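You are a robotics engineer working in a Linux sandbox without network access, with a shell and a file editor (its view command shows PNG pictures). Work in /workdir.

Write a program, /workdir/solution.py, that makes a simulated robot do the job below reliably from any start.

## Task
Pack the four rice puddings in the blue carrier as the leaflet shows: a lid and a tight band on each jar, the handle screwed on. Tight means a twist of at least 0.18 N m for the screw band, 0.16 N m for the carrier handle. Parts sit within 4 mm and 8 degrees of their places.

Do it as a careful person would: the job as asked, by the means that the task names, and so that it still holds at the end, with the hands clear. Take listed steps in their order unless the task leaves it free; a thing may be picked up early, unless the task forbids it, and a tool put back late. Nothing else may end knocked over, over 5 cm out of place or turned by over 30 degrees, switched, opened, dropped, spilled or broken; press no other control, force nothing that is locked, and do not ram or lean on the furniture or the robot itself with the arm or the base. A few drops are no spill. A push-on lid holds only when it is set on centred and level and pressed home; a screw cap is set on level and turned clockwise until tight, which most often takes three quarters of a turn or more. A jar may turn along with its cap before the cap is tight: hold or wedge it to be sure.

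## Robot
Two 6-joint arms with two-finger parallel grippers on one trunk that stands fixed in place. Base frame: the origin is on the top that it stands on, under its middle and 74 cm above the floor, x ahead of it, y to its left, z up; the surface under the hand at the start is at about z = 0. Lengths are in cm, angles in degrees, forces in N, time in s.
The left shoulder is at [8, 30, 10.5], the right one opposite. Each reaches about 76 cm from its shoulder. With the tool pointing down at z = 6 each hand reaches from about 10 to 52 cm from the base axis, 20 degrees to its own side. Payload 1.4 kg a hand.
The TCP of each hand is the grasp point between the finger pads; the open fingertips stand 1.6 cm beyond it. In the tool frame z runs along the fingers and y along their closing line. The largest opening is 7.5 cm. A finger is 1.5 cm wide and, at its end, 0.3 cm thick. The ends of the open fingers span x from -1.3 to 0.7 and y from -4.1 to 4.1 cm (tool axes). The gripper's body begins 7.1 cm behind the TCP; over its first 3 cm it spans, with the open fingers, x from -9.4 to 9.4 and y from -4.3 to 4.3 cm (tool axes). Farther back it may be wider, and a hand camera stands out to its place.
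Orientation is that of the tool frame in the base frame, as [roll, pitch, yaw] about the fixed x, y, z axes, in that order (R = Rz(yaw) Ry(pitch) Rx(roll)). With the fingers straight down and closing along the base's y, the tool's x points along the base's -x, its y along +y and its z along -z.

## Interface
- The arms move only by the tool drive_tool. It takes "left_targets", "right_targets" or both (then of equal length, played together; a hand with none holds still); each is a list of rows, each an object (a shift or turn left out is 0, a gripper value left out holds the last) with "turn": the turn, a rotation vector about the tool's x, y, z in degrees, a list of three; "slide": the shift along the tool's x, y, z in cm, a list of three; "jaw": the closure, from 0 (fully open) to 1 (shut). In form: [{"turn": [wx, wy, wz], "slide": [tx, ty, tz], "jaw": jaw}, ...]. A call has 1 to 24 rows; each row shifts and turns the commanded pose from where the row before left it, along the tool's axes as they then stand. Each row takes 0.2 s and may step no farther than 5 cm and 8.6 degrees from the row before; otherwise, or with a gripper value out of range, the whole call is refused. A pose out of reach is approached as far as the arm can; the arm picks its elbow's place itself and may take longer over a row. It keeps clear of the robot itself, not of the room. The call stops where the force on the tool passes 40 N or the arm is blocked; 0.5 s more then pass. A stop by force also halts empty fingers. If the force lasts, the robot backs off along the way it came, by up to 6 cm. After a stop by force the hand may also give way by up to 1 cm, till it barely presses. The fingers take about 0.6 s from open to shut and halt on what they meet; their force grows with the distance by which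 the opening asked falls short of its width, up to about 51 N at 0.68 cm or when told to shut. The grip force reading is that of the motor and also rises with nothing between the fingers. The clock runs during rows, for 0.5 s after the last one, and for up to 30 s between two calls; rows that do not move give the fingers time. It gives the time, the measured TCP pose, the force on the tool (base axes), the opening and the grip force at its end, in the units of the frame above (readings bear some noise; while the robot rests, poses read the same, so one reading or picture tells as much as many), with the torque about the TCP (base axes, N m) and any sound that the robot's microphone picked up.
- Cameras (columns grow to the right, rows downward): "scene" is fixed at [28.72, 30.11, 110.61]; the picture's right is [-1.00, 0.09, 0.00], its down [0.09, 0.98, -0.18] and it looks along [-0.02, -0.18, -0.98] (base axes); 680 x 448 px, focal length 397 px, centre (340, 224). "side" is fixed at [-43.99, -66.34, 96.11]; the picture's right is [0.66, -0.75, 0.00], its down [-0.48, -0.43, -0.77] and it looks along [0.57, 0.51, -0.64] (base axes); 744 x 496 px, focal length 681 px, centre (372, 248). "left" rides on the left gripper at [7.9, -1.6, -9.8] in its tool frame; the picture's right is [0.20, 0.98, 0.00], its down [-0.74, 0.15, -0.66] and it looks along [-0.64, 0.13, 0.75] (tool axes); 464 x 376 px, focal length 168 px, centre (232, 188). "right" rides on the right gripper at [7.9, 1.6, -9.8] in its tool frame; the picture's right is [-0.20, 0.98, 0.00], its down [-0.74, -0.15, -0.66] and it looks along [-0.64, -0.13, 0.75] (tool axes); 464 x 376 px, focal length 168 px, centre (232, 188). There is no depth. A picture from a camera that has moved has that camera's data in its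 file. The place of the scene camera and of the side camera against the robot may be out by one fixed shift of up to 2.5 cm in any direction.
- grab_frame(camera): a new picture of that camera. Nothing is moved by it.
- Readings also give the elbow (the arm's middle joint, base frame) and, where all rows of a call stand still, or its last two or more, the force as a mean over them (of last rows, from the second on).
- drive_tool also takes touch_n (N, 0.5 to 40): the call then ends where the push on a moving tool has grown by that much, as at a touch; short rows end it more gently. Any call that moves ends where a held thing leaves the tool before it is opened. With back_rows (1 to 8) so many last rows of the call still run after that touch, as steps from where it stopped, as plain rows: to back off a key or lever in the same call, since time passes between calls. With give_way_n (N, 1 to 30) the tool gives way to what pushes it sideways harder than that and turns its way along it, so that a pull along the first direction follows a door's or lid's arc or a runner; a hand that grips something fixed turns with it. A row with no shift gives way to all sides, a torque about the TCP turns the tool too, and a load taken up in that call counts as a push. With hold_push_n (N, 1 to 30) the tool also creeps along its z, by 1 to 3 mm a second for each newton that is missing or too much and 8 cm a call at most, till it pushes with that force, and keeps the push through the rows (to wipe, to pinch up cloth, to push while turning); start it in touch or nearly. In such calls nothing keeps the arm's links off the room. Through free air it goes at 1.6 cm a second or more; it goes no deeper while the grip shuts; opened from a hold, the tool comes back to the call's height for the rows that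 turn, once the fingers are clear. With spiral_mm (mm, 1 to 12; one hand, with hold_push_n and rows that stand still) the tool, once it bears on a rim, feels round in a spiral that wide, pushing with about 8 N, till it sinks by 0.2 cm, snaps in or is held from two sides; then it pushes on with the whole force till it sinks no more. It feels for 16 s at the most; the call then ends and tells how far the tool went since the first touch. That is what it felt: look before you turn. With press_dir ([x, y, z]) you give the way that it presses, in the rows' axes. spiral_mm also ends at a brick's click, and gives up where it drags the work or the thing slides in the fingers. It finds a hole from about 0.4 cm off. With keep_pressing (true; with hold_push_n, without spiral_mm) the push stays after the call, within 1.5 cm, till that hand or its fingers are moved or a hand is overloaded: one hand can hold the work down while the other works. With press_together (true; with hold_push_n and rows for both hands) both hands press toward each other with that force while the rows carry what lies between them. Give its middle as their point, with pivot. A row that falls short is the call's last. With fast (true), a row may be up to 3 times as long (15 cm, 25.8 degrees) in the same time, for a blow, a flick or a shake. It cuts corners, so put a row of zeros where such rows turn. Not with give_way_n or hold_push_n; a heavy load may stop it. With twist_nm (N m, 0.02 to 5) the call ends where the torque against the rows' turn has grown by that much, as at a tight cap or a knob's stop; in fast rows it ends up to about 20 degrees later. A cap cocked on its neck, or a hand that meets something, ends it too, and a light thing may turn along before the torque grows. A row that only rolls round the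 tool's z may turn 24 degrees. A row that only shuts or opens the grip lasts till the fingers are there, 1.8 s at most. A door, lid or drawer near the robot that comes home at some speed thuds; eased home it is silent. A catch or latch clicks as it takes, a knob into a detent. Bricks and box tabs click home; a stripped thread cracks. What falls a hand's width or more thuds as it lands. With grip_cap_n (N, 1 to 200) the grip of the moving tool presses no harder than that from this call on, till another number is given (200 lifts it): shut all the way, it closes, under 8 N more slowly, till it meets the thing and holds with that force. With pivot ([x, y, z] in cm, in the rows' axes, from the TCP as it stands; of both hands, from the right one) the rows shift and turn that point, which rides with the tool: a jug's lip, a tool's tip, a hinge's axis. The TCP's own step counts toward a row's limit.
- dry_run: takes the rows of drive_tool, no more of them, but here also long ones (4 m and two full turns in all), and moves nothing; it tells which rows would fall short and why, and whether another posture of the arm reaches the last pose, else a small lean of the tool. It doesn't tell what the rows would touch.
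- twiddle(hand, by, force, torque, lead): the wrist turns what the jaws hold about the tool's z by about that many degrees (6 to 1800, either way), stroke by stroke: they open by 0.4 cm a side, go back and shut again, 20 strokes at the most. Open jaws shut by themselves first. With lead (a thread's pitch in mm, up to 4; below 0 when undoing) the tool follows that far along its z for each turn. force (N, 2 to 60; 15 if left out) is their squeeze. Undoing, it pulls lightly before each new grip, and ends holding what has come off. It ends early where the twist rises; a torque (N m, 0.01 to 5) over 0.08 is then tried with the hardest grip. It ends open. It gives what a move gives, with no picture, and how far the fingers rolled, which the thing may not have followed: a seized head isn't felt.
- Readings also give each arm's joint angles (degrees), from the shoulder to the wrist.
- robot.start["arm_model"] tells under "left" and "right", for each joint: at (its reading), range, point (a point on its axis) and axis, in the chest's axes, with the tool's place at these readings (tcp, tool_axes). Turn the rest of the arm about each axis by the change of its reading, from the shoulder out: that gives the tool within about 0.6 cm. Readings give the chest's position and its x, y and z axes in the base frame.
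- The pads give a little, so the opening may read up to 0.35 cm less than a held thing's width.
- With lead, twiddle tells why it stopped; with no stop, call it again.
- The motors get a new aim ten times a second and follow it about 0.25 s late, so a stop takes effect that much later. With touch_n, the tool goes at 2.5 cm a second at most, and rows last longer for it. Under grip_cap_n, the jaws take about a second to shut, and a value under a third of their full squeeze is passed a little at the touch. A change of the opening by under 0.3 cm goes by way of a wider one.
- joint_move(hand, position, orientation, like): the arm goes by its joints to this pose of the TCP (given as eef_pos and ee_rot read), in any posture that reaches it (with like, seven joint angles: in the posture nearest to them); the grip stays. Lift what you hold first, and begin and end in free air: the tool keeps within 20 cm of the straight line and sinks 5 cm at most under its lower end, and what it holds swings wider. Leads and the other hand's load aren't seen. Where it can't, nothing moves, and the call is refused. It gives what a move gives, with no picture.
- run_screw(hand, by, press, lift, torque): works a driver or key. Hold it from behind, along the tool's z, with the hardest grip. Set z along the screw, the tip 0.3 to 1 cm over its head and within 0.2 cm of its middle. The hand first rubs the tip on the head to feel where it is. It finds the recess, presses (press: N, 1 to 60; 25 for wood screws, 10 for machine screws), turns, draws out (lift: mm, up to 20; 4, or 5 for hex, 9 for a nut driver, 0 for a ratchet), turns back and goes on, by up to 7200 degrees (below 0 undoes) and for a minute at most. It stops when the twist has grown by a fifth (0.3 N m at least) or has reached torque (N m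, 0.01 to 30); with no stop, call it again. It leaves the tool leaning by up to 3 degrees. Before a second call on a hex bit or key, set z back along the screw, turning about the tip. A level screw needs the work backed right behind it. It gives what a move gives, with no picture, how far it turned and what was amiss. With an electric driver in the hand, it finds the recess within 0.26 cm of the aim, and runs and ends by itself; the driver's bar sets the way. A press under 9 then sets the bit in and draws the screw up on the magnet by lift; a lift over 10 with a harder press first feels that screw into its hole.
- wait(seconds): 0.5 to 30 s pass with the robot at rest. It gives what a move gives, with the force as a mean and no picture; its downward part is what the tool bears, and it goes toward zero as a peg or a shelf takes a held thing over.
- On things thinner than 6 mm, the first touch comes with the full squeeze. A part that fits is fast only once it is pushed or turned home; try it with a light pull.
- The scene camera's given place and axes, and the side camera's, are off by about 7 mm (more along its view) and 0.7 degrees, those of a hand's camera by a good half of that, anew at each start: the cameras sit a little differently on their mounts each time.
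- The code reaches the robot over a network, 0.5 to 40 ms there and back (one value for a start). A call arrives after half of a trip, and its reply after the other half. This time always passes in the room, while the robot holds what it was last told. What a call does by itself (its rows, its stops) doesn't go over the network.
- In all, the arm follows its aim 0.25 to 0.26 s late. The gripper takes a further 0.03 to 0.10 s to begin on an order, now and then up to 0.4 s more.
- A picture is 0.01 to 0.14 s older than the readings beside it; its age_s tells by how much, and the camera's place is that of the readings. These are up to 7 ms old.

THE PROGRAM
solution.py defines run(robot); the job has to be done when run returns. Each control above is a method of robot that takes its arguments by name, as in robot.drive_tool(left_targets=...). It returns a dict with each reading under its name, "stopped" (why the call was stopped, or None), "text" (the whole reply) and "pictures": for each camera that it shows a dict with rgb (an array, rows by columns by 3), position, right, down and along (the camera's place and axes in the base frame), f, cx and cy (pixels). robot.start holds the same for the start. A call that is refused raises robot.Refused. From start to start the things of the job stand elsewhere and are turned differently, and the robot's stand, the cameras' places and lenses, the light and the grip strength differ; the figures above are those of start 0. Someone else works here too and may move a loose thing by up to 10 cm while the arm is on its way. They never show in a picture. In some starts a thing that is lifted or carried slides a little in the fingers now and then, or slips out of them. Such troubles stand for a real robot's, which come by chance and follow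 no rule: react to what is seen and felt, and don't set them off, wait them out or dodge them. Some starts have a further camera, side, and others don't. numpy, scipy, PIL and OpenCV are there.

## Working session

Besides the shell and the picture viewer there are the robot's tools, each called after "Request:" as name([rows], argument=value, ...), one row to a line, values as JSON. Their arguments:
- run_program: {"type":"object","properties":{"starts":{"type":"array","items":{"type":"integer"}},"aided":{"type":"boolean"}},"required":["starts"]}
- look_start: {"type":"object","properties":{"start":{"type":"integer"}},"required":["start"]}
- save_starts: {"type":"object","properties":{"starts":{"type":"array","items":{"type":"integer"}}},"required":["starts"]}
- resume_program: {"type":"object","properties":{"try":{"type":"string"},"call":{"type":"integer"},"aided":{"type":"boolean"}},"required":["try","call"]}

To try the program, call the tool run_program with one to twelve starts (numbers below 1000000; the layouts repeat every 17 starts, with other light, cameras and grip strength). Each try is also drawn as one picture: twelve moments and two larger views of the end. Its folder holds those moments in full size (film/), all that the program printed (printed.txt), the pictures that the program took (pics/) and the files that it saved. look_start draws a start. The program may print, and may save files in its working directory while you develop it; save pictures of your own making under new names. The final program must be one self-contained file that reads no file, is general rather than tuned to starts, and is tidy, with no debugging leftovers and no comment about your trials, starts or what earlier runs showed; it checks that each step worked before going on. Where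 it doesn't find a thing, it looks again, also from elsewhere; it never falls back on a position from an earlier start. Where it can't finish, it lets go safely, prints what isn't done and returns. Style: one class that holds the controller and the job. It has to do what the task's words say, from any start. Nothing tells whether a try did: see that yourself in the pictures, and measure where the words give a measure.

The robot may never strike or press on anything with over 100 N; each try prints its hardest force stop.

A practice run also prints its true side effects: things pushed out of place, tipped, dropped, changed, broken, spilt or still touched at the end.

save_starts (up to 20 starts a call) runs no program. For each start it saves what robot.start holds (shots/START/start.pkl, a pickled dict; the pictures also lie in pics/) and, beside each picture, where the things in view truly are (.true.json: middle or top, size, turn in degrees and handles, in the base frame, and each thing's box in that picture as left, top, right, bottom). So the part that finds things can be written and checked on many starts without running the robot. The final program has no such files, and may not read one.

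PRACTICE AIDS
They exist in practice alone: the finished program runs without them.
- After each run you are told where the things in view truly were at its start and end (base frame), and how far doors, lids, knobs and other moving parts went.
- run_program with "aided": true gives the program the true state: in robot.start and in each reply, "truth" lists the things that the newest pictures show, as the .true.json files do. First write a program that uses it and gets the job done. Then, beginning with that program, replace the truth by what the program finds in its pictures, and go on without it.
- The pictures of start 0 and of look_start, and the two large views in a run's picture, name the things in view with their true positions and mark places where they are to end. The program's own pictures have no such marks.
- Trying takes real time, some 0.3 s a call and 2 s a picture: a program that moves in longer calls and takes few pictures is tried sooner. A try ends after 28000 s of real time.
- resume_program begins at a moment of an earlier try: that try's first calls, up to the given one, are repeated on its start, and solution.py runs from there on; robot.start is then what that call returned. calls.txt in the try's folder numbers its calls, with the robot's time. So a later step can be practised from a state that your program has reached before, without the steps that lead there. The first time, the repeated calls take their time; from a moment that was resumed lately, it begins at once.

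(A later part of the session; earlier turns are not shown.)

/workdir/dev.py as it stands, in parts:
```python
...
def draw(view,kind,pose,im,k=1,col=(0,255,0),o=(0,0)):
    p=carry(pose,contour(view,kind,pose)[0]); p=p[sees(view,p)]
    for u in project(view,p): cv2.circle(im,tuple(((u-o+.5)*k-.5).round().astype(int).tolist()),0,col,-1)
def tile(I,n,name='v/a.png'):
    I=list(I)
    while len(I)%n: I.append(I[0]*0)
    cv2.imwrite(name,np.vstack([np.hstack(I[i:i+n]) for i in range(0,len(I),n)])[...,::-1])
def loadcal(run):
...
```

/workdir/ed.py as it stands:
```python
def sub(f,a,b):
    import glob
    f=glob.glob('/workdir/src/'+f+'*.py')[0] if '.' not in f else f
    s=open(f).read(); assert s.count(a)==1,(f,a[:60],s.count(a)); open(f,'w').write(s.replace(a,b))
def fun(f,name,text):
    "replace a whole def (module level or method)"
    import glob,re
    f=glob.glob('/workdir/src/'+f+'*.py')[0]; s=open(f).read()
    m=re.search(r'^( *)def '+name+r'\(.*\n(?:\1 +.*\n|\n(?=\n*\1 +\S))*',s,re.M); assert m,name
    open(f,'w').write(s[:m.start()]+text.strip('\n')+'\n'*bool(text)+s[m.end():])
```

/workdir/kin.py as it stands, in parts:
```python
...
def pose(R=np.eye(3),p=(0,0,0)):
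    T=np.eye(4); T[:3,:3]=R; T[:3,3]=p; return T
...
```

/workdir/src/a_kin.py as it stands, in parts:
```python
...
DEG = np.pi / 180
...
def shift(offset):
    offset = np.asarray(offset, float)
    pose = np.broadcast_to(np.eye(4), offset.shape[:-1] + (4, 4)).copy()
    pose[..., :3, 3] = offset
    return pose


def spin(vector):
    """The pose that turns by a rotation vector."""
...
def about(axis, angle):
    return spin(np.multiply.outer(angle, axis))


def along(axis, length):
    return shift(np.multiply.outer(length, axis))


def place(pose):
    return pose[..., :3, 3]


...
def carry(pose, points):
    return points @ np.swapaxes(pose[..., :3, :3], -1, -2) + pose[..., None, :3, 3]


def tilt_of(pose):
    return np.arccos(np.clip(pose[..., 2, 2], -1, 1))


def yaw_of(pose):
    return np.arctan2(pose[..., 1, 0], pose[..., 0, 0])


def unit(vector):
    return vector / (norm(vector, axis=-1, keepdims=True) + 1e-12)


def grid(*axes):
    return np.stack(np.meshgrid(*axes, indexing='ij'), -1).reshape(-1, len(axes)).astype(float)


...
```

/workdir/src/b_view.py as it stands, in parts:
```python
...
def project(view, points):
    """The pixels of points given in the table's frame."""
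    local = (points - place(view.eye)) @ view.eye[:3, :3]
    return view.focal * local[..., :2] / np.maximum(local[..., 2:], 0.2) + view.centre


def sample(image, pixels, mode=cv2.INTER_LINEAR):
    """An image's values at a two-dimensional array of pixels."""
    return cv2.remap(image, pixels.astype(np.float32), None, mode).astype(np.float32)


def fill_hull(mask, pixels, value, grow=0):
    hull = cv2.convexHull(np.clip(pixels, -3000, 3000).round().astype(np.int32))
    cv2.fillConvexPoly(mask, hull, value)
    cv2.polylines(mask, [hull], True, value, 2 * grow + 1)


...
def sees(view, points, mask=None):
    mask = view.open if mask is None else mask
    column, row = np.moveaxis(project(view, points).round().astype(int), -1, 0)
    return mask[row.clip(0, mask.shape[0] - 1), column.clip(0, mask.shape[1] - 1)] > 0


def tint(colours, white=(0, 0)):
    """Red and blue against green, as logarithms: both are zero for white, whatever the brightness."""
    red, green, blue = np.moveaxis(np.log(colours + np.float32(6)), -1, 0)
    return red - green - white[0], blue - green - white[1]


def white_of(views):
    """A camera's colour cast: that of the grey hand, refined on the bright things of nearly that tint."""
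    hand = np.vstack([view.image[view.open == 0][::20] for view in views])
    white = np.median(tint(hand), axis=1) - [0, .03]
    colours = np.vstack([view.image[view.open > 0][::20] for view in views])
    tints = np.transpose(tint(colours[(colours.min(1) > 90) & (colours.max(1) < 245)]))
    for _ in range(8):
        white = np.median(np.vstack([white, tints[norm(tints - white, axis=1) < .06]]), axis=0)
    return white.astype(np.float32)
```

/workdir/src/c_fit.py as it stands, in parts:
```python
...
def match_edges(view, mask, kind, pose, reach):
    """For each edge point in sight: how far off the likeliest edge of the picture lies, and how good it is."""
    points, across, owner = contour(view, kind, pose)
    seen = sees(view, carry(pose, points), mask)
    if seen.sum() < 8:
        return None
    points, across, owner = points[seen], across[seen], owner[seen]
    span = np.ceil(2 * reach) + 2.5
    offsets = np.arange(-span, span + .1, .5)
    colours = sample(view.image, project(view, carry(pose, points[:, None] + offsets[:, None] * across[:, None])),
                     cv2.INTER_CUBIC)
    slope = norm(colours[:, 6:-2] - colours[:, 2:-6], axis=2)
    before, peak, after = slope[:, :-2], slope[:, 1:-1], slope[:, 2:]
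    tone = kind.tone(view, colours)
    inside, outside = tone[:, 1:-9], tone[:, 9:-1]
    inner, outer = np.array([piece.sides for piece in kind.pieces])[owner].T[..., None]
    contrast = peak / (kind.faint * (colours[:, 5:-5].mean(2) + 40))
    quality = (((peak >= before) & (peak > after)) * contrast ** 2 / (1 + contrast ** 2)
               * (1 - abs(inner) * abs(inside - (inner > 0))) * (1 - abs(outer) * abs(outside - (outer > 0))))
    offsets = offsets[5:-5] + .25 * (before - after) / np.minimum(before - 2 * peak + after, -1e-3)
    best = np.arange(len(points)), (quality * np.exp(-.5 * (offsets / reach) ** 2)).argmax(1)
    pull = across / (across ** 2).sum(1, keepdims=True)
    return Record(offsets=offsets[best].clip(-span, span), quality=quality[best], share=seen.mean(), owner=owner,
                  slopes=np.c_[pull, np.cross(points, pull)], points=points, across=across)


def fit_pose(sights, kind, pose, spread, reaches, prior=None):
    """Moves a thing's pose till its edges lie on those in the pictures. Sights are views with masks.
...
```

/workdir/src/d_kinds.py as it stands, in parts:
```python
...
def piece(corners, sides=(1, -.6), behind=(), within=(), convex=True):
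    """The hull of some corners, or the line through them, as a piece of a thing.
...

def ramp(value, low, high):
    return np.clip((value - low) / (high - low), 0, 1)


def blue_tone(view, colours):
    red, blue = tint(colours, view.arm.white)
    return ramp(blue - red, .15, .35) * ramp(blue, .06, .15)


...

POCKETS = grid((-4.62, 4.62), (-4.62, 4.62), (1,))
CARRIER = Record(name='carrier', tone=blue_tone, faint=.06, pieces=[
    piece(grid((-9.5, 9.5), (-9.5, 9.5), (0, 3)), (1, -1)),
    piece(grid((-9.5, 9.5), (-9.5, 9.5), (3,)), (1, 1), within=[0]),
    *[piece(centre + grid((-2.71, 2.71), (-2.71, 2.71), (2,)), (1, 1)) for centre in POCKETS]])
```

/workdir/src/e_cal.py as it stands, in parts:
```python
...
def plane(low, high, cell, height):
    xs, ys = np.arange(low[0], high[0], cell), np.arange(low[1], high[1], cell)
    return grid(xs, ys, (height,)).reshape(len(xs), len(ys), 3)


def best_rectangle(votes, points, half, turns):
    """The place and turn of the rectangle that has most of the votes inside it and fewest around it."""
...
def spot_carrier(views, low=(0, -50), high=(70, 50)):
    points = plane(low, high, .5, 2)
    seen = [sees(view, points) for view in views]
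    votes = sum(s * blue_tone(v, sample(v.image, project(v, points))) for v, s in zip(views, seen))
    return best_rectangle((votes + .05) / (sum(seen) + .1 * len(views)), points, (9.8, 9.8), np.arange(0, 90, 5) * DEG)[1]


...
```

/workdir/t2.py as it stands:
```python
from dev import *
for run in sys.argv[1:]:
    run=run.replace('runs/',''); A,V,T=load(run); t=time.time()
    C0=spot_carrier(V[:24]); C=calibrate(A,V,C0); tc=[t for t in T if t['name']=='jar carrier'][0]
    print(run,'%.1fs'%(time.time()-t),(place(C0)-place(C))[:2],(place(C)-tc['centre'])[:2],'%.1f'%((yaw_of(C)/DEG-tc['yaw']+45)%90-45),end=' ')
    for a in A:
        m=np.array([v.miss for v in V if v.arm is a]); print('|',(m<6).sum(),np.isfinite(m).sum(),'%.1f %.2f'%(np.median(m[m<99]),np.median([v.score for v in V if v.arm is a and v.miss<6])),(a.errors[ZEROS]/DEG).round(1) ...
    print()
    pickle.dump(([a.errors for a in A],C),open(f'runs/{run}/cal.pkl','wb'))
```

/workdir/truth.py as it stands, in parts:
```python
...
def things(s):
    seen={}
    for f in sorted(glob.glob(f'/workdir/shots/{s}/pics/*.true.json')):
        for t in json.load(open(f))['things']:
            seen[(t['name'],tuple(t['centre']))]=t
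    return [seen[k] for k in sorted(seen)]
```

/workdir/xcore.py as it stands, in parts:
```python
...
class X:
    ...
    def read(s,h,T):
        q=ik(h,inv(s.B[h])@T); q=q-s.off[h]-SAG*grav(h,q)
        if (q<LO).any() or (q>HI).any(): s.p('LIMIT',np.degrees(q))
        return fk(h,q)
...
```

View /workdir/v/a.png

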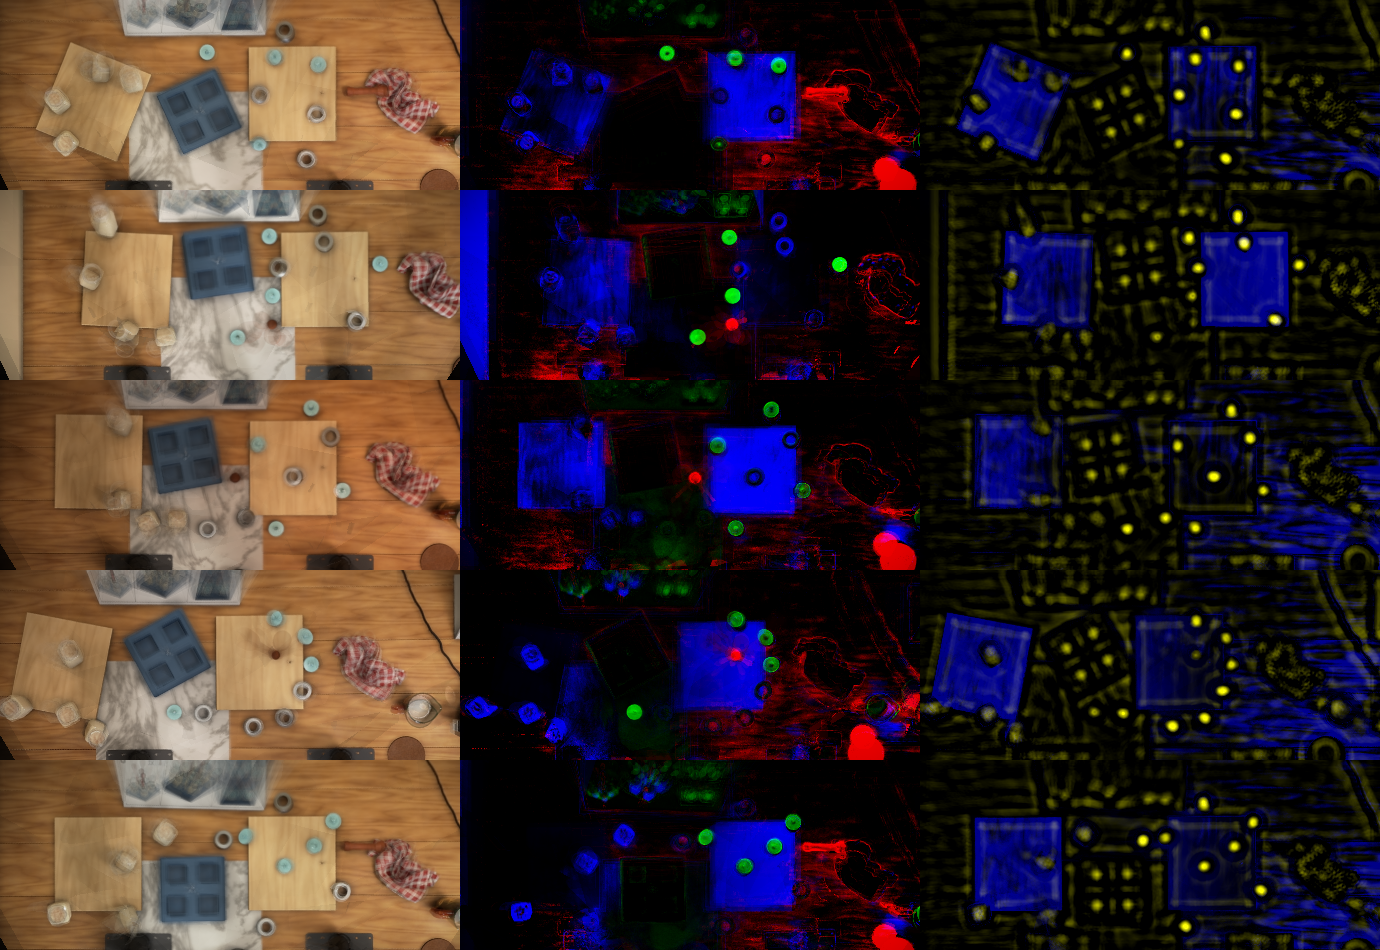

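```bash
cd /workdir && python - <<'EOF'
from ed import *
sub('d_','''def ramp(''','''def rings(*levels, square=0.0):
    """Corners on circles given as (height, radius), or on squares with corners of that radius."""
    angles = (np.arange(32) + .5) * np.pi / 16
    circle = np.c_[np.cos(angles), np.sin(angles), 0 * angles]
    return np.vstack([radius * circle + square * np.sign(circle) + height * Z for height, radius in levels])


def ramp(''')
open('src/d_kinds.py','a').write('''JAR = Record(name='jar', tone=cream_tone, faint=.04, height=6.6, pieces=[
    piece(np.vstack([rings((0, .95), (.2, 1.15), (5, 1.15), square=1.45), rings((5.4, 2.2))]), (.7, -.3), behind=[1]),
    piece(rings((5.4, 2.2), (6.6, 2.2)), (0, 0))])
LID = Record(name='lid', tone=mint_tone, faint=.05, height=2.2, pieces=[
    piece(rings((.8, 2.25), (1, 2.25)), (.8, -.8), behind=[1]),
    piece(rings((1, .65), (2.2, .65)), (.8, 0))])
BAND = Record(name='band', tone=grey_tone, faint=.08, height=1.6, pieces=[
    piece(rings((0, 2.65), (1.6, 2.65)), (.3, -.2)),
    piece(rings((1.6, 2.65)), (.7, 0), within=[0]),
    piece(rings((1.6, 1.6)), (0, .7))])
HANDLE = Record(name='handle', tone=brown_tone, faint=.08, height=12.2, pieces=[
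    piece(rings((0, 1.4), (1.6, 1.4), (2, 1)), (.7, -.4), behind=[1, 2]),
    piece(rings((2, 1), (8.7, 1)), (.7, -.4), behind=[0, 2]),
    piece(rings((8.7, 1), (10.2, 1.8), (11.5, 1.8), (12.2, 1)), (.7, -.4), behind=[1])])
''')
EOF
cat >> dev.py <<'EOF'
KIND={'jar':JAR,'lid':LID,'band':BAND,'handle':HANDLE}
def crop(v,kind,P,n=150,w=None,over=True):
    c=carry(P,np.array([[0,0,kind.height/2]])); u=project(v,c)[0]; w=w or int(np.abs(project(v,carry(P,np.vstack([p.corners for p in kind.pieces])))-u).max()*2.5)
    o=u-(w-1)/2; im=cv2.resize(cv2.getRectSubPix(v.image,(w,w),tuple(u)),(n,n),interpolation=cv2.INTER_CUBIC)
    if over: draw(v,kind,P,im,n/w,(0,0,255),o)
    return im
def truthfit(V,t,n=8):
    kind=KIND[t['k']]; W=sorted([v for v in V if sees(v,t['c']+grid((-2,2),(-2,2),(0,))).all()],key=lambda v:norm(place(v.eye)-t['c']))[:n]; S=[(v,v.open) for v in W]
    G=[shift(t['c'])@spin(t['tilt']*DEG*np.array([np.cos(a),np.sin(a),0]))@about(Z,t['y'])@along(Z,-kind.height/2) for a in (t['y']+np.arange(6)*np.pi/3 if 3<t['tilt']<60 else [t['y']])]
    return max([fit_pose(S,kind,g,(1,1,1,10,10,10),(3,2,1.2,1,1)) for g in G],key=lambda f:f.score),W
EOF
cat > t3.py <<'EOF'
from dev import *
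R={k:[] for k in KIND}; I={k:[] for k in KIND}
for k in range(12):
    A,V,T,C=loadcal(f'009_start{k}')
    for t in T:
        if t['k'] in KIND:
            kind=KIND[t['k']]; f,W=truthfit(V,t); c=place(f.pose@along(Z,kind.height/2))
            R[t['k']].append([*(c-t['c']),tilt_of(f.pose)/DEG-t['tilt'],((yaw_of(f.pose)-t['y'])/DEG+45)%90-45,f.score,len(W)]); I[t['k']]+=[crop(v,kind,f.pose,170) for v in W[:3]]
for k,r in R.items(): r=np.array(r); print(k,np.median(r,0),r.std(0),abs(r).max(0)[:5],np.sort(r[:,5])[:4],r[:,6].min())
rng=np.random.default_rng(1); tile([I[k][i] for k in ('jar','jar','lid','band','handle') for i in rng.choice(len(I[k]),9,replace=False)],9)
EOF
python t3.py
```

```text
jar [-0.07  0.01  0.23  1.78 -0.32  0.56  8.  ] [0.13 0.12 0.13 2.5  2.3  0.07 0.82] [0.37 0.25 0.44 9.54 8.77] [0.44 0.47 0.47 0.48] 5.0
lid [ 0.05 -0.09  0.36  1.95 -0.27  0.5   8.  ] [0.14 0.1  0.11 3.01 1.23 0.18 0.53] [ 0.44  0.3   0.62 10.56  3.94] [0.17 0.17 0.17 0.17] 5.0
band [ 0.02 -0.12  0.3   1.43 -0.13  0.75  8.  ] [0.15 0.1  0.1  1.22 1.61 0.07 0.34] [0.48 0.31 0.53 8.42 4.28] [0.56 0.58 0.6  0.6 ] 6.0
handle [ 0.01 -0.09  0.31  0.25 -0.77  0.73  8.  ] [0.14 0.09 0.11 2.04 2.62 0.1  0.83] [0.35 0.37 0.61 7.53 6.26] [0.5  0.55 0.66 0.69] 5.0
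```

View /workdir/v/a.png

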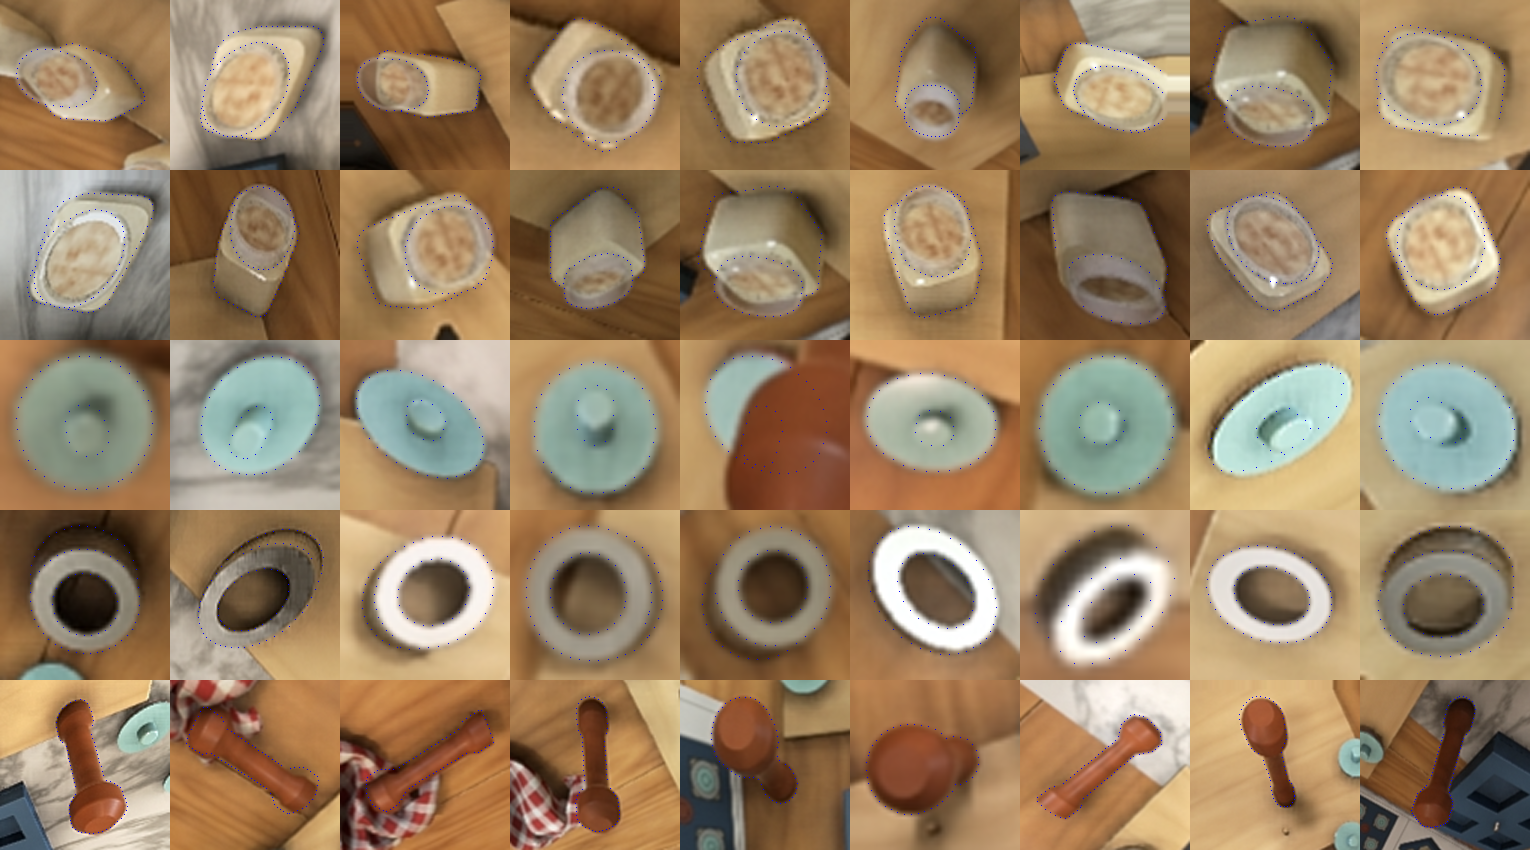

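```bash
cd /workdir && cat > t4.py <<'EOF'
from dev import *
J=[];b=[];I=[]
for k in range(12):
    A,V,T,C=loadcal(f'009_start{k}'); print(*[a.white for a in A],end=' ')
    for v in V[24:]:
        f=fit_pose([(v,v.open)],CARRIER,C,(1,1,1,2,2,2),(2,1,1)); m=match_edges(v,v.open,CARRIER,f.pose,1.5); p=m.points; g=m.slopes[:,:3]
        out=np.where((abs(p[:,:1])>abs(p[:,1:2])),X*np.sign(p),Y*np.sign(p)); q=p-4.62*np.sign(p); po=np.where((abs(q[:,:1])>abs(q[:,1:2])),X*np.sign(q),Y*np.sign(q)); eye=place(inv(C)@v.eye)
        cls=np.where(m.owner>1,np.where((po*(eye-p)).sum(1)>0,3,4),np.where(m.owner==1,2,np.where(p[:,2]>2.99,0,np.where(p[:,2]<.01,1,5))))
        o=np.where((m.owner>1)[:,None],po,out); ok=m.quality>.5
        J.append(np.c_[cls,(g*o).sum(1),g[:,2],m.offsets][ok])
    if k in(5,10,9):
        v=min(V[34:],key=lambda v:norm(place(v.eye)-place(C))); I.append(crop(v,Record(**vars(CARRIER),height=3),C,560))
J=np.vstack(J); print()
for c,n in enumerate(['far top','bottom','near top','pocket near','pocket far','vertical']):
    j=J[J[:,0]==c]; j=j[abs(j[:,3])<2.5]; print(n,len(j),np.percentile(j[:,3],[10,25,50,75,90]),np.linalg.lstsq(j[:,1:3],j[:,3],rcond=None)[0])
tile(I,3)
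EOF
python t4.py
```

```text
[ 0.08 -0.18] [ 0.11 -0.19] [ 0.09 -0.18] [ 0.02 -0.06] [ 0.07 -0.21] [ 0.08 -0.21] [ 0.1  -0.23] [ 0.03 -0.06] [ 0.16 -0.23] [ 0.24 -0.27] [ 0.11 -0.2 ] [ 0.11 -0.22] [ 0.09 -0.18] [ 0.03 -0.02] [ 0.07 -0.08] [ 0.12 -0.19] [ 0.02 -0.05] [ 0.12 -0.22] [ 0.06 -0.19] [ 0.1  -0.22] [ 0.09 -0.23] [ 0.09 -0.23] [ 0.14 -0.27] [ 0.05 -0.09] 
far top 19622 [-0.26 -0.09  0.03  0.16  0.34] [-0.    0.03]
bottom 7991 [-1.52 -1.04 -0.46 -0.08  0.13] [0.01 0.42]
near top 6782 [-0.36 -0.04  0.06  0.24  0.38] [-0.06 -0.1 ]
pocket near 19535 [-0.32 -0.17  0.01  0.18  0.33] [0.03 0.06]
pocket far 23196 [-0.31 -0.14 -0.    0.12  0.28] [ 0.03 -0.06]
vertical 1120 [-0.48 -0.28 -0.03  0.25  0.4 ] [-0.02  0.  ]
```

View /workdir/v/a.png

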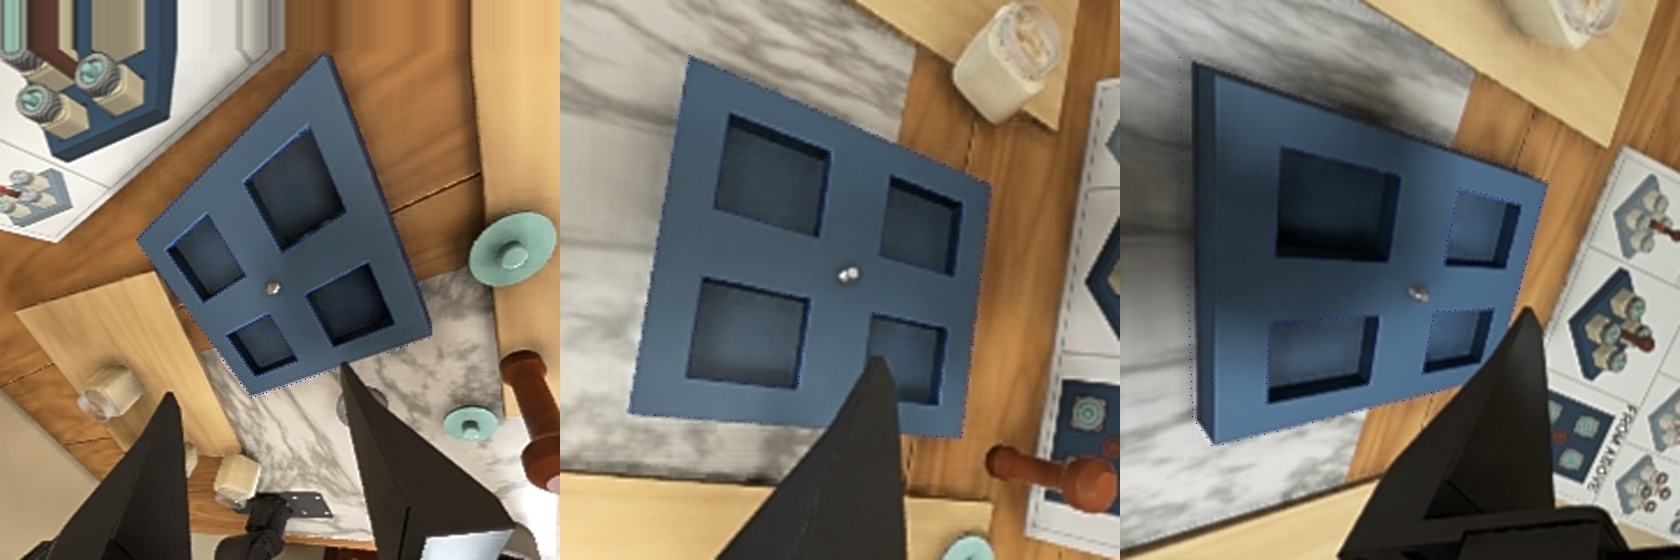

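```bash
cd /workdir && python - <<'EOF'
from ed import *
fun('b_','white_of','''
def white_of(views):
    """A camera's colour cast. All else in the room is warmer than white, but for a few small things."""
    colours = np.vstack([view.image[view.open > 0][::20] for view in views])
    red, blue = tint(colours[(colours.min(1) > 90) & (colours.max(1) < 245)])
    coolest = np.argsort(red - blue)[len(red) // 20:len(red) // 7]
    return np.median([red[coolest], blue[coolest]], axis=1)
''')
sub('d_','(0, 3)), (1, -1))','(0, DECK)), (1, -1))')
sub('d_','(3,)), (1, 1)','(DECK,)), (1, 1)')
sub('d_','(2,)), (1, 1)','(DECK - 1,)), (1, 1)')
sub('d_','POCKETS = ','DECK = 2.6\nPOCKETS = ')
EOF
python t2.py runs/009_start* | awk '{print $1,$0}' | sed 's/\[[^]]*\]//g' | cut -d' ' -f2- ; python t4.py; python t3.py
```

```text
009_start0 2.1s   -0.2 | 15 15 1.6 0.67   | 13 14 1.6 0.74   
009_start1 2.2s   0.2 | 16 16 1.6 0.81   | 15 15 1.8 0.84   
009_start10 2.1s   0.0 | 15 15 1.9 0.84   | 14 14 2.0 0.88   
009_start11 2.2s   0.2 | 15 15 1.5 0.86   | 15 15 1.6 0.88   
009_start2 2.2s   -0.5 | 16 16 1.3 0.83   | 15 15 1.6 0.91   
009_start3 2.3s   -0.5 | 17 17 1.4 0.88   | 14 14 1.6 0.94   
009_start4 2.0s   0.2 | 14 14 1.5 0.90   | 13 14 1.6 0.76   
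009_start5 2.1s   0.0 | 16 16 1.9 0.83   | 14 14 1.7 0.75   
009_start6 2.2s   0.3 | 14 14 1.5 0.82   | 16 16 1.5 0.93   
009_start7 2.0s   0.6 | 14 14 1.2 0.86   | 13 13 1.5 0.88   
009_start8 1.9s   0.2 | 13 13 1.3 0.86   | 13 13 1.4 0.91   
009_start9 2.1s   -0.0 | 15 16 1.4 0.88   | 14 14 1.5 0.87   
[ 0.01 -0.03] [ 0.04 -0.03] [ 0.04 -0.05] [ 0.   -0.03] [ 0.   -0.04] [ 0.   -0.04] [ 0.03 -0.06] [ 0.02 -0.04] [ 0.07 -0.07] [ 0.15 -0.11] [ 0.02 -0.02] [ 0.02 -0.04] [ 0. -0.] [ 0.02 -0.01] [ 0.05 -0.05] [ 0.03 -0.02] [ 0.   -0.03] [ 0.03 -0.06] [-0.01 -0.03] [ 0.02 -0.05] [-0.01 -0.02] [-0.01 -0.02] [ 0.05 -0.08] [ 0.04 -0.07] 
jar [-0.    0.11 -0.09  1.51  0.02  0.68  8.  ] [0.14 0.1  0.08 1.6  1.59 0.05 0.95] [0.34 0.37 0.25 4.01 4.45] [0.6  0.6  0.61 0.61] 4.0
lid [ 0.05 -0.09 -0.02  1.46  0.14  0.83  8.  ] [0.15 0.1  0.08 1.16 2.33 0.04 0.53] [0.44 0.35 0.2  4.9  8.1 ] [0.71 0.73 0.73 0.74] 5.0
band [ 0.02 -0.11 -0.12  1.52  0.16  0.77  8.  ] [0.15 0.1  0.09 0.85 1.95 0.03 0.34] [0.47 0.29 0.31 4.22 5.12] [0.68 0.72 0.73 0.73] 6.0
handle [ 0.   -0.1  -0.1   0.33 -0.17  0.79  8.  ] [0.14 0.09 0.1  2.15 2.77 0.1  0.83] [0.38 0.33 0.19 8.1  5.24] [0.51 0.6  0.71 0.73] 5.0Traceback (most recent call last):
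  File "/workdir/t4.py", line 15, in <module>
    j=J[J[:,0]==c]; j=j[abs(j[:,3])<2.5]; print(n,len(j),np.percentile(j[:,3],[10,25,50,75,90]),np.linalg.lstsq(j[:,1:3],j[:,3],rcond=None)[0])
                                                         ~~~~~~~~~~~~~^^^^^^^^^^^^^^^^^^^^^^^^^
    return _quantile_unchecked(
        a, q, axis, out, overwrite_input, method, keepdims, weights)
    return _ureduce(a,
                    func=_quantile_ureduce_func,
    ...<5 lines>...
                    overwrite_input=overwrite_input,
                    method=method)
    r = func(a, **kwargs)
    result = _quantile(arr,
                       quantiles=q,
    ...<2 lines>...
                       out=out,
                       weights=wgt)
    slices_having_nans = np.isnan(arr[-1, ...])
                                  ~~~^^^^^^^^^
IndexError: index -1 is out of bounds for axis 0 with size 0
```

```bash
cd /workdir && python - <<'EOF'
from ed import *
import re
s=open('src/d_kinds.py').read()
s=s[:s.index('def blue_tone')]+'''def blue_tone(red, blue):
    return ramp(blue - red, .08, .25) * ramp(blue, .02, .1)


def cream_tone(red, blue):
    return ramp(blue, -.07, -.12) * ramp(blue, -.33, -.25) * ramp(red, -.03, .02) * ramp(red, .23, .17)


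def mint_tone(red, blue):
    return ramp(red, -.04, -.12) * ramp(blue, .13, .07)


def brown_tone(red, blue):
    return ramp(red + .8 * blue, 0, .1) * ramp(red, .15, .28) * ramp(red + 2.5 * blue, .05, -.15)


def grey_tone(red, blue):
    return ramp(blue, -.3, -.2) * ramp(red, -.11, -.04) * ramp(red, .23, .15)


def board_tone(red, blue):
    return ramp(red, .06, .1) * ramp(red, .29, .22) * ramp(blue, -.15, -.22)


'''+s[s.index('DECK = '):]
s=s.replace('DECK = 2.6','DECK = 2.7').replace('4.62','4.6').replace('2.71','2.7').replace('9.5','9.46')
s+='''BOARD = Record(name='board', tone=board_tone, faint=.04, height=1.0, pieces=[
    piece(grid((-14, 14), (-13, 13), (1,)), (.7, -.3))])
'''
open('src/d_kinds.py','w').write(s)
sub('c_','kind.tone(view, colours)','kind.tone(*tint(colours, view.arm.white))')
sub('e_','blue_tone(v, sample(v.image, project(v, points)))','blue_tone(*tint(sample(v.image, project(v, points)), v.arm.white))')
EOF
cat > src/f_find.py <<'EOF'


# ---------------------------------------------------------------------------- finding the things

TABLE_LOW, TABLE_HIGH, CELL = (4, -68), (64, 72), .3


def table_votes(views, height, measure, steepness=1):
    """The mean over all views of what they show on a level plane; steep views may count more."""
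    points = plane(TABLE_LOW, TABLE_HIGH, CELL, height).astype(np.float32)
    total, weights = 0, .3 ** steepness
    for view in views:
        rays, pixels = place(view.eye).astype(np.float32) - points, project(view, points)
        weight = sample(view.open, pixels) * (25 * rays[..., 2] / np.einsum('ijk,ijk->ij', rays, rays)) ** steepness
        total, weights = total + weight * measure(view, sample(view.image, pixels)), weights + weight
    return total / weights


def tone_votes(views, height, tone):
    return table_votes(views, height, lambda view, colours: tone(*tint(colours, view.arm.white)))


def edge_directions(view, colours):
    """Edges as complex numbers of twice their angle, so that dark-to-light and light-to-dark agree."""
    shade = np.log(colours + 20)
    doubled = ((cv2.Sobel(shade, -1, 0, 1) + 1j * cv2.Sobel(shade, -1, 1, 0)) ** 2).sum(2)
    return doubled / (abs(doubled) + .5)


def ring_votes(views, height, radii):
    edges = table_votes(views, height, edge_directions, steepness=3)
    around = plane((-3.3, -3.3), (3.4, 3.4), CELL, 0) @ [1, 1j, 0]
    stencil = np.exp(2j * np.angle(around)) * sum(np.exp(-.5 * ((abs(around) - r) / .2) ** 2) for r in radii)
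    return (cv2.filter2D(edges.real, -1, stencil.real) + cv2.filter2D(edges.imag, -1, stencil.imag)) / abs(stencil).sum()


def blobs(votes, radius):
    near, far = (cv2.GaussianBlur(votes, (0, 0), share * radius / CELL) for share in (.4, 1.6))
    return near - far


def peaks(votes, count, apart=3.0):
    points = plane(TABLE_LOW, TABLE_HIGH, CELL, 0)
    highest = votes == cv2.dilate(votes, np.ones((2 * int(apart / CELL) + 1,) * 2))
    return points[highest][np.argsort(-votes[highest])[:count]]


def guesses(views, kind):
    """Lists of poses, one list for each place where a thing of this kind may be."""
    if kind is BOARD:
        votes, points = tone_votes(views, 1, board_tone)[::2, ::2], plane(TABLE_LOW, TABLE_HIGH, CELL, 0)[::2, ::2]
        for _ in range(3):
            pose = best_rectangle(votes, points, (14, 13), np.arange(0, 180, 3) * DEG)[1]
            votes = votes * (abs(carry(inv(pose), points)).max(-1) > 14)
            yield [pose, pose @ about(Z, 90 * DEG)]
    elif kind is JAR:
        rims = np.max([ring_votes(views, height, (1.9, 2.2, 2.7)) for height in (5.2, 6.2)], 0)
        for spot in peaks(blobs(tone_votes(views, 3.5, cream_tone), 3) + .5 * blobs(rims, 1.5), 10):
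            yield [shift(spot + .6 * Z) @ about(Z, yaw * DEG) for yaw in (0, 30, 60)]
    elif kind is LID:
        for spot in peaks(blobs(tone_votes(views, 1.5, mint_tone), 2.2), 8):
            yield [shift(spot + .5 * Z)]
    elif kind is BAND:
        for spot in peaks(np.max([ring_votes(views, height, (1.6, 2.65)) for height in (1.6, 2.1, 2.6)], 0), 10):
            yield [shift(spot + height * Z) for height in (0, .5, 1)]
    else:
        low, middle, high = (tone_votes(views, height, brown_tone) for height in (2, 7, 11))
        for spot in peaks(np.minimum(blobs(high, 1.8), blobs(middle, 1.8)), 3):
            yield [shift(spot + height * Z) for height in (0, 1)]
        points, low = plane(TABLE_LOW, TABLE_HIGH, CELL, 0), low - .5 * middle
        for _ in range(4):
            pose = best_rectangle(low, points, (6, 1.3), np.arange(0, 180, 8) * DEG)[1]
            low = low * (norm(points - place(pose), axis=-1) > 4)
            yield [pose @ along(Z, 1.9) @ about(Y, way * 87 * DEG) @ along(Z, slide - 6.1)
                   for way in (1, -1) for slide in (-1.5, 0, 1.5)]


def middle_of(thing):
    return place(thing.pose @ along(Z, thing.kind.height / 2))


def sight(view, spot, things):
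    """A view with a mask of what neither the hand nor any thing in front of the spot hides."""
    mask = view.open.copy()
    for thing in things:
        ahead = (np.array([middle_of(thing), spot]) - place(view.eye)) @ unit(spot - place(view.eye))
        if thing.kind.height > 3 and norm(middle_of(thing) - spot) > 3 and 0 < ahead[0] < ahead[1]:
            for part in thing.kind.pieces:
                fill_hull(mask, project(view, carry(thing.pose, part.corners)), 0, grow=1)
    return view, mask


def best_sights(views, spot, things, count=8):
    clear = [view for view in views if sees(view, spot + grid((-1.5, 1.5), (-1.5, 1.5), (0,))).all()]
    return [sight(view, spot, things) for view in sorted(clear, key=lambda v: norm(place(v.eye) - spot))[:count]]


def find_all(views, kind, things):
    """All things of a kind that the views show, the surest first."""
    found = []
    for poses in guesses(views, kind):
        sights = best_sights(views, place(poses[0] @ along(Z, kind.height / 2)), things)
        spread = (2, 2, .3, .5, .5, 10) if kind is BOARD else (1, 1, 1, 15, 15, 30)
        rough = max((fit_pose(sights, kind, pose, spread, (5, 4, 3, 2, 1.5)) for pose in poses), key=lambda f: f.score)
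        fit = fit_pose(sights, kind, rough.pose, spread, (3, 2, 1.2, 1, 1))
        if len(fit.scores) > 1:
            found.append(Record(kind=kind, pose=fit.pose, score=fit.score))
    return sorted(found, key=lambda thing: -thing.score)
EOF
cat > t5.py <<'EOF'
from dev import *
for run in sys.argv[1:]:
    run=run.replace('runs/',''); A,V,T,C=loadcal(run); t0=time.time(); things=[]; print(run[9:],end=' ')
    for kind,n in((HANDLE,1),(JAR,4),(LID,4),(BAND,4),(BOARD,2)):
        F=find_all(V,kind,things); things+=F[:n]; tr=[t for t in T if t['k']==kind.name]
        d=[min(norm(middle_of(f)-t['c']) for t in tr) for f in F]; g=[f.score for f,e in zip(F,d) if e<.8]; b=[f.score for f,e in zip(F,d) if e>=.8]
        print('|',kind.name,'' if len(g)==n and max(d[:n])<.8 else 'BAD %d %s'%(len(g),np.array(d[:n])),'%.2f/%.2f'%(min(g+[1]),max(b+[0])),end=' ')
    print('%.0fs'%(time.time()-t0)); pickle.dump([(t.kind.name,t.pose) for t in things],open(f'runs/{run}/things.pkl','wb'))
EOF
python t2.py runs/009_start* >/dev/null; (python t5.py runs/009_start{0,1,2,3,4,5} > /tmp/o1 & python t5.py runs/009_start{6,7,8,9,10,11} >/tmp/o2; wait; cat /tmp/o1 /tmp/o2); python t3.py
```

```text
0 | handle  0.65/0.32 | jar  0.62/0.46 | lid  0.79/0.38 | band  0.76/0.35 | board  0.80/0.19 9s
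1 | handle  0.84/0.33 | jar  0.66/0.54 | lid  0.84/0.32 | band  0.77/0.36 | board  0.82/0.14 9s
2 | handle  0.81/0.36 | jar BAD 3 [0.39 0.13 0.4  1.  ] 0.61/0.48 | lid  0.83/0.34 | band  0.75/0.37 | board  0.85/0.23 8s
3 | handle BAD 2 [0.14] 0.71/0.65 | jar BAD 3 [0.64 0.32 0.87 0.57] 0.62/0.62 | lid  0.76/0.44 | band  0.74/0.35 | board  0.75/0.28 10s
4 | handle  0.78/0.36 | jar  0.66/0.42 | lid  0.84/0.32 | band  0.72/0.37 | board  0.81/0.17 9s
5 | handle  0.85/0.38 | jar BAD 4 [ 0.12  0.21  0.17 33.62] 0.52/0.57 | lid  0.78/0.36 | band  0.75/0.43 | board  0.82/0.23 10s
6 | handle  0.80/0.31 | jar  0.56/0.53 | lid  0.80/0.35 | band  0.78/0.43 | board  0.83/0.16 10s
7 | handle  0.83/0.38 | jar  0.67/0.51 | lid  0.79/0.39 | band  0.73/0.33 | board  0.79/0.20 9s
8 | handle  0.72/0.40 | jar  0.64/0.47 | lid  0.85/0.32 | band  0.77/0.31 | board  0.82/0.16 9s
9 | handle  0.81/0.53 | jar  0.73/0.48 | lid  0.79/0.25 | band  0.77/0.39 | board  0.77/0.28 9s
10 | handle  0.78/0.46 | jar  0.63/0.58 | lid  0.76/0.39 | band  0.78/0.39 | board  0.75/0.19 10s
11 | handle  0.70/0.45 | jar  0.59/0.45 | lid  0.74/0.31 | band  0.74/0.34 | board  0.73/0.16 9s
jar [ 0.02  0.05 -0.05  1.38 -0.21  0.71  8.  ] [0.13 0.09 0.09 1.55 1.46 0.05 0.95] [0.31 0.26 0.23 3.32 4.11] [0.6  0.61 0.61 0.63] 4.0
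lid [ 0.05 -0.03  0.07  1.56 -0.34  0.83  8.  ] [0.14 0.09 0.08 1.35 2.49 0.04 0.53] [0.43 0.24 0.26 5.99 9.19] [0.71 0.74 0.75 0.75] 5.0
band [ 0.04 -0.05 -0.03  1.66  0.07  0.78  8.  ] [0.15 0.1  0.09 0.83 1.82 0.03 0.34] [0.51 0.24 0.22 4.22 4.36] [0.69 0.72 0.74 0.74] 6.0
handle [ 0.02 -0.03 -0.04  0.31 -0.02  0.79  8.  ] [0.15 0.08 0.13 1.82 2.57 0.1  0.83] [0.4  0.26 0.38 6.92 4.26] [0.51 0.61 0.71 0.71] 5.0
```

```bash
cd /workdir && cat > t4.py <<'EOF'
from dev import *
I=[]
for k in (2,3,5,10):
    A,V,T,C=loadcal(f'009_start{k}'); F=find_all(V,JAR,[]); tr=[t for t in T if t['k']=='jar']
    for f in F[:5]:
        t=min(tr,key=lambda t:norm(middle_of(f)-t['c'])); d=middle_of(f)-t['c']
        if norm(d)>.35 or f.score<.56:
            print(k,middle_of(f),d,'%.2f tilt %.0f %.0f'%(f.score,tilt_of(f.pose)/DEG,t['tilt'])); S=best_sights(V,middle_of(f),[]); I+=[crop(v,JAR,f.pose,110) for v,m in (S*3)[:8]]
tile(I,16)
EOF
python t4.py
```

```text
2 [24.95 45.97  4.04] [-0.3  -0.03 -0.26] 0.66 tilt 7 0
2 [23.3  21.52  2.96] [ 0.05  0.2  -0.34] 0.61 tilt 4 0
2 [28.29 55.81  3.61] [-0.64 -0.66 -0.39] 0.48 tilt 29 18
2 [  3.71 -29.     4.47] [-19.54 -50.32   1.17] 0.47 tilt 5 0
3 [27.78 43.66  3.71] [-0.21 -0.11 -0.59] 0.66 tilt 5 0
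3 [45.84 31.03  3.64] [-0.54 -0.18 -0.66] 0.62 tilt 22 0
3 [47.66 42.78  3.79] [-0.22 -0.12 -0.51] 0.62 tilt 11 0
3 [  4.28 -29.05   4.5 ] [-33.09 -47.64   0.4 ] 0.49 tilt 7 19
5 [ 2.26 -0.61  3.26] [-14.45 -30.35  -0.64] 0.57 tilt 11 14
5 [35.83 39.34  4.35] [-0.08 -0.19  0.05] 0.52 tilt 10 0
10 [29.92 44.86  3.77] [ 0.29  0.12 -0.53] 0.68 tilt 2 0
10 [  6.98 -29.86   4.05] [-11.77 -39.1    0.75] 0.58 tilt 12 0
```

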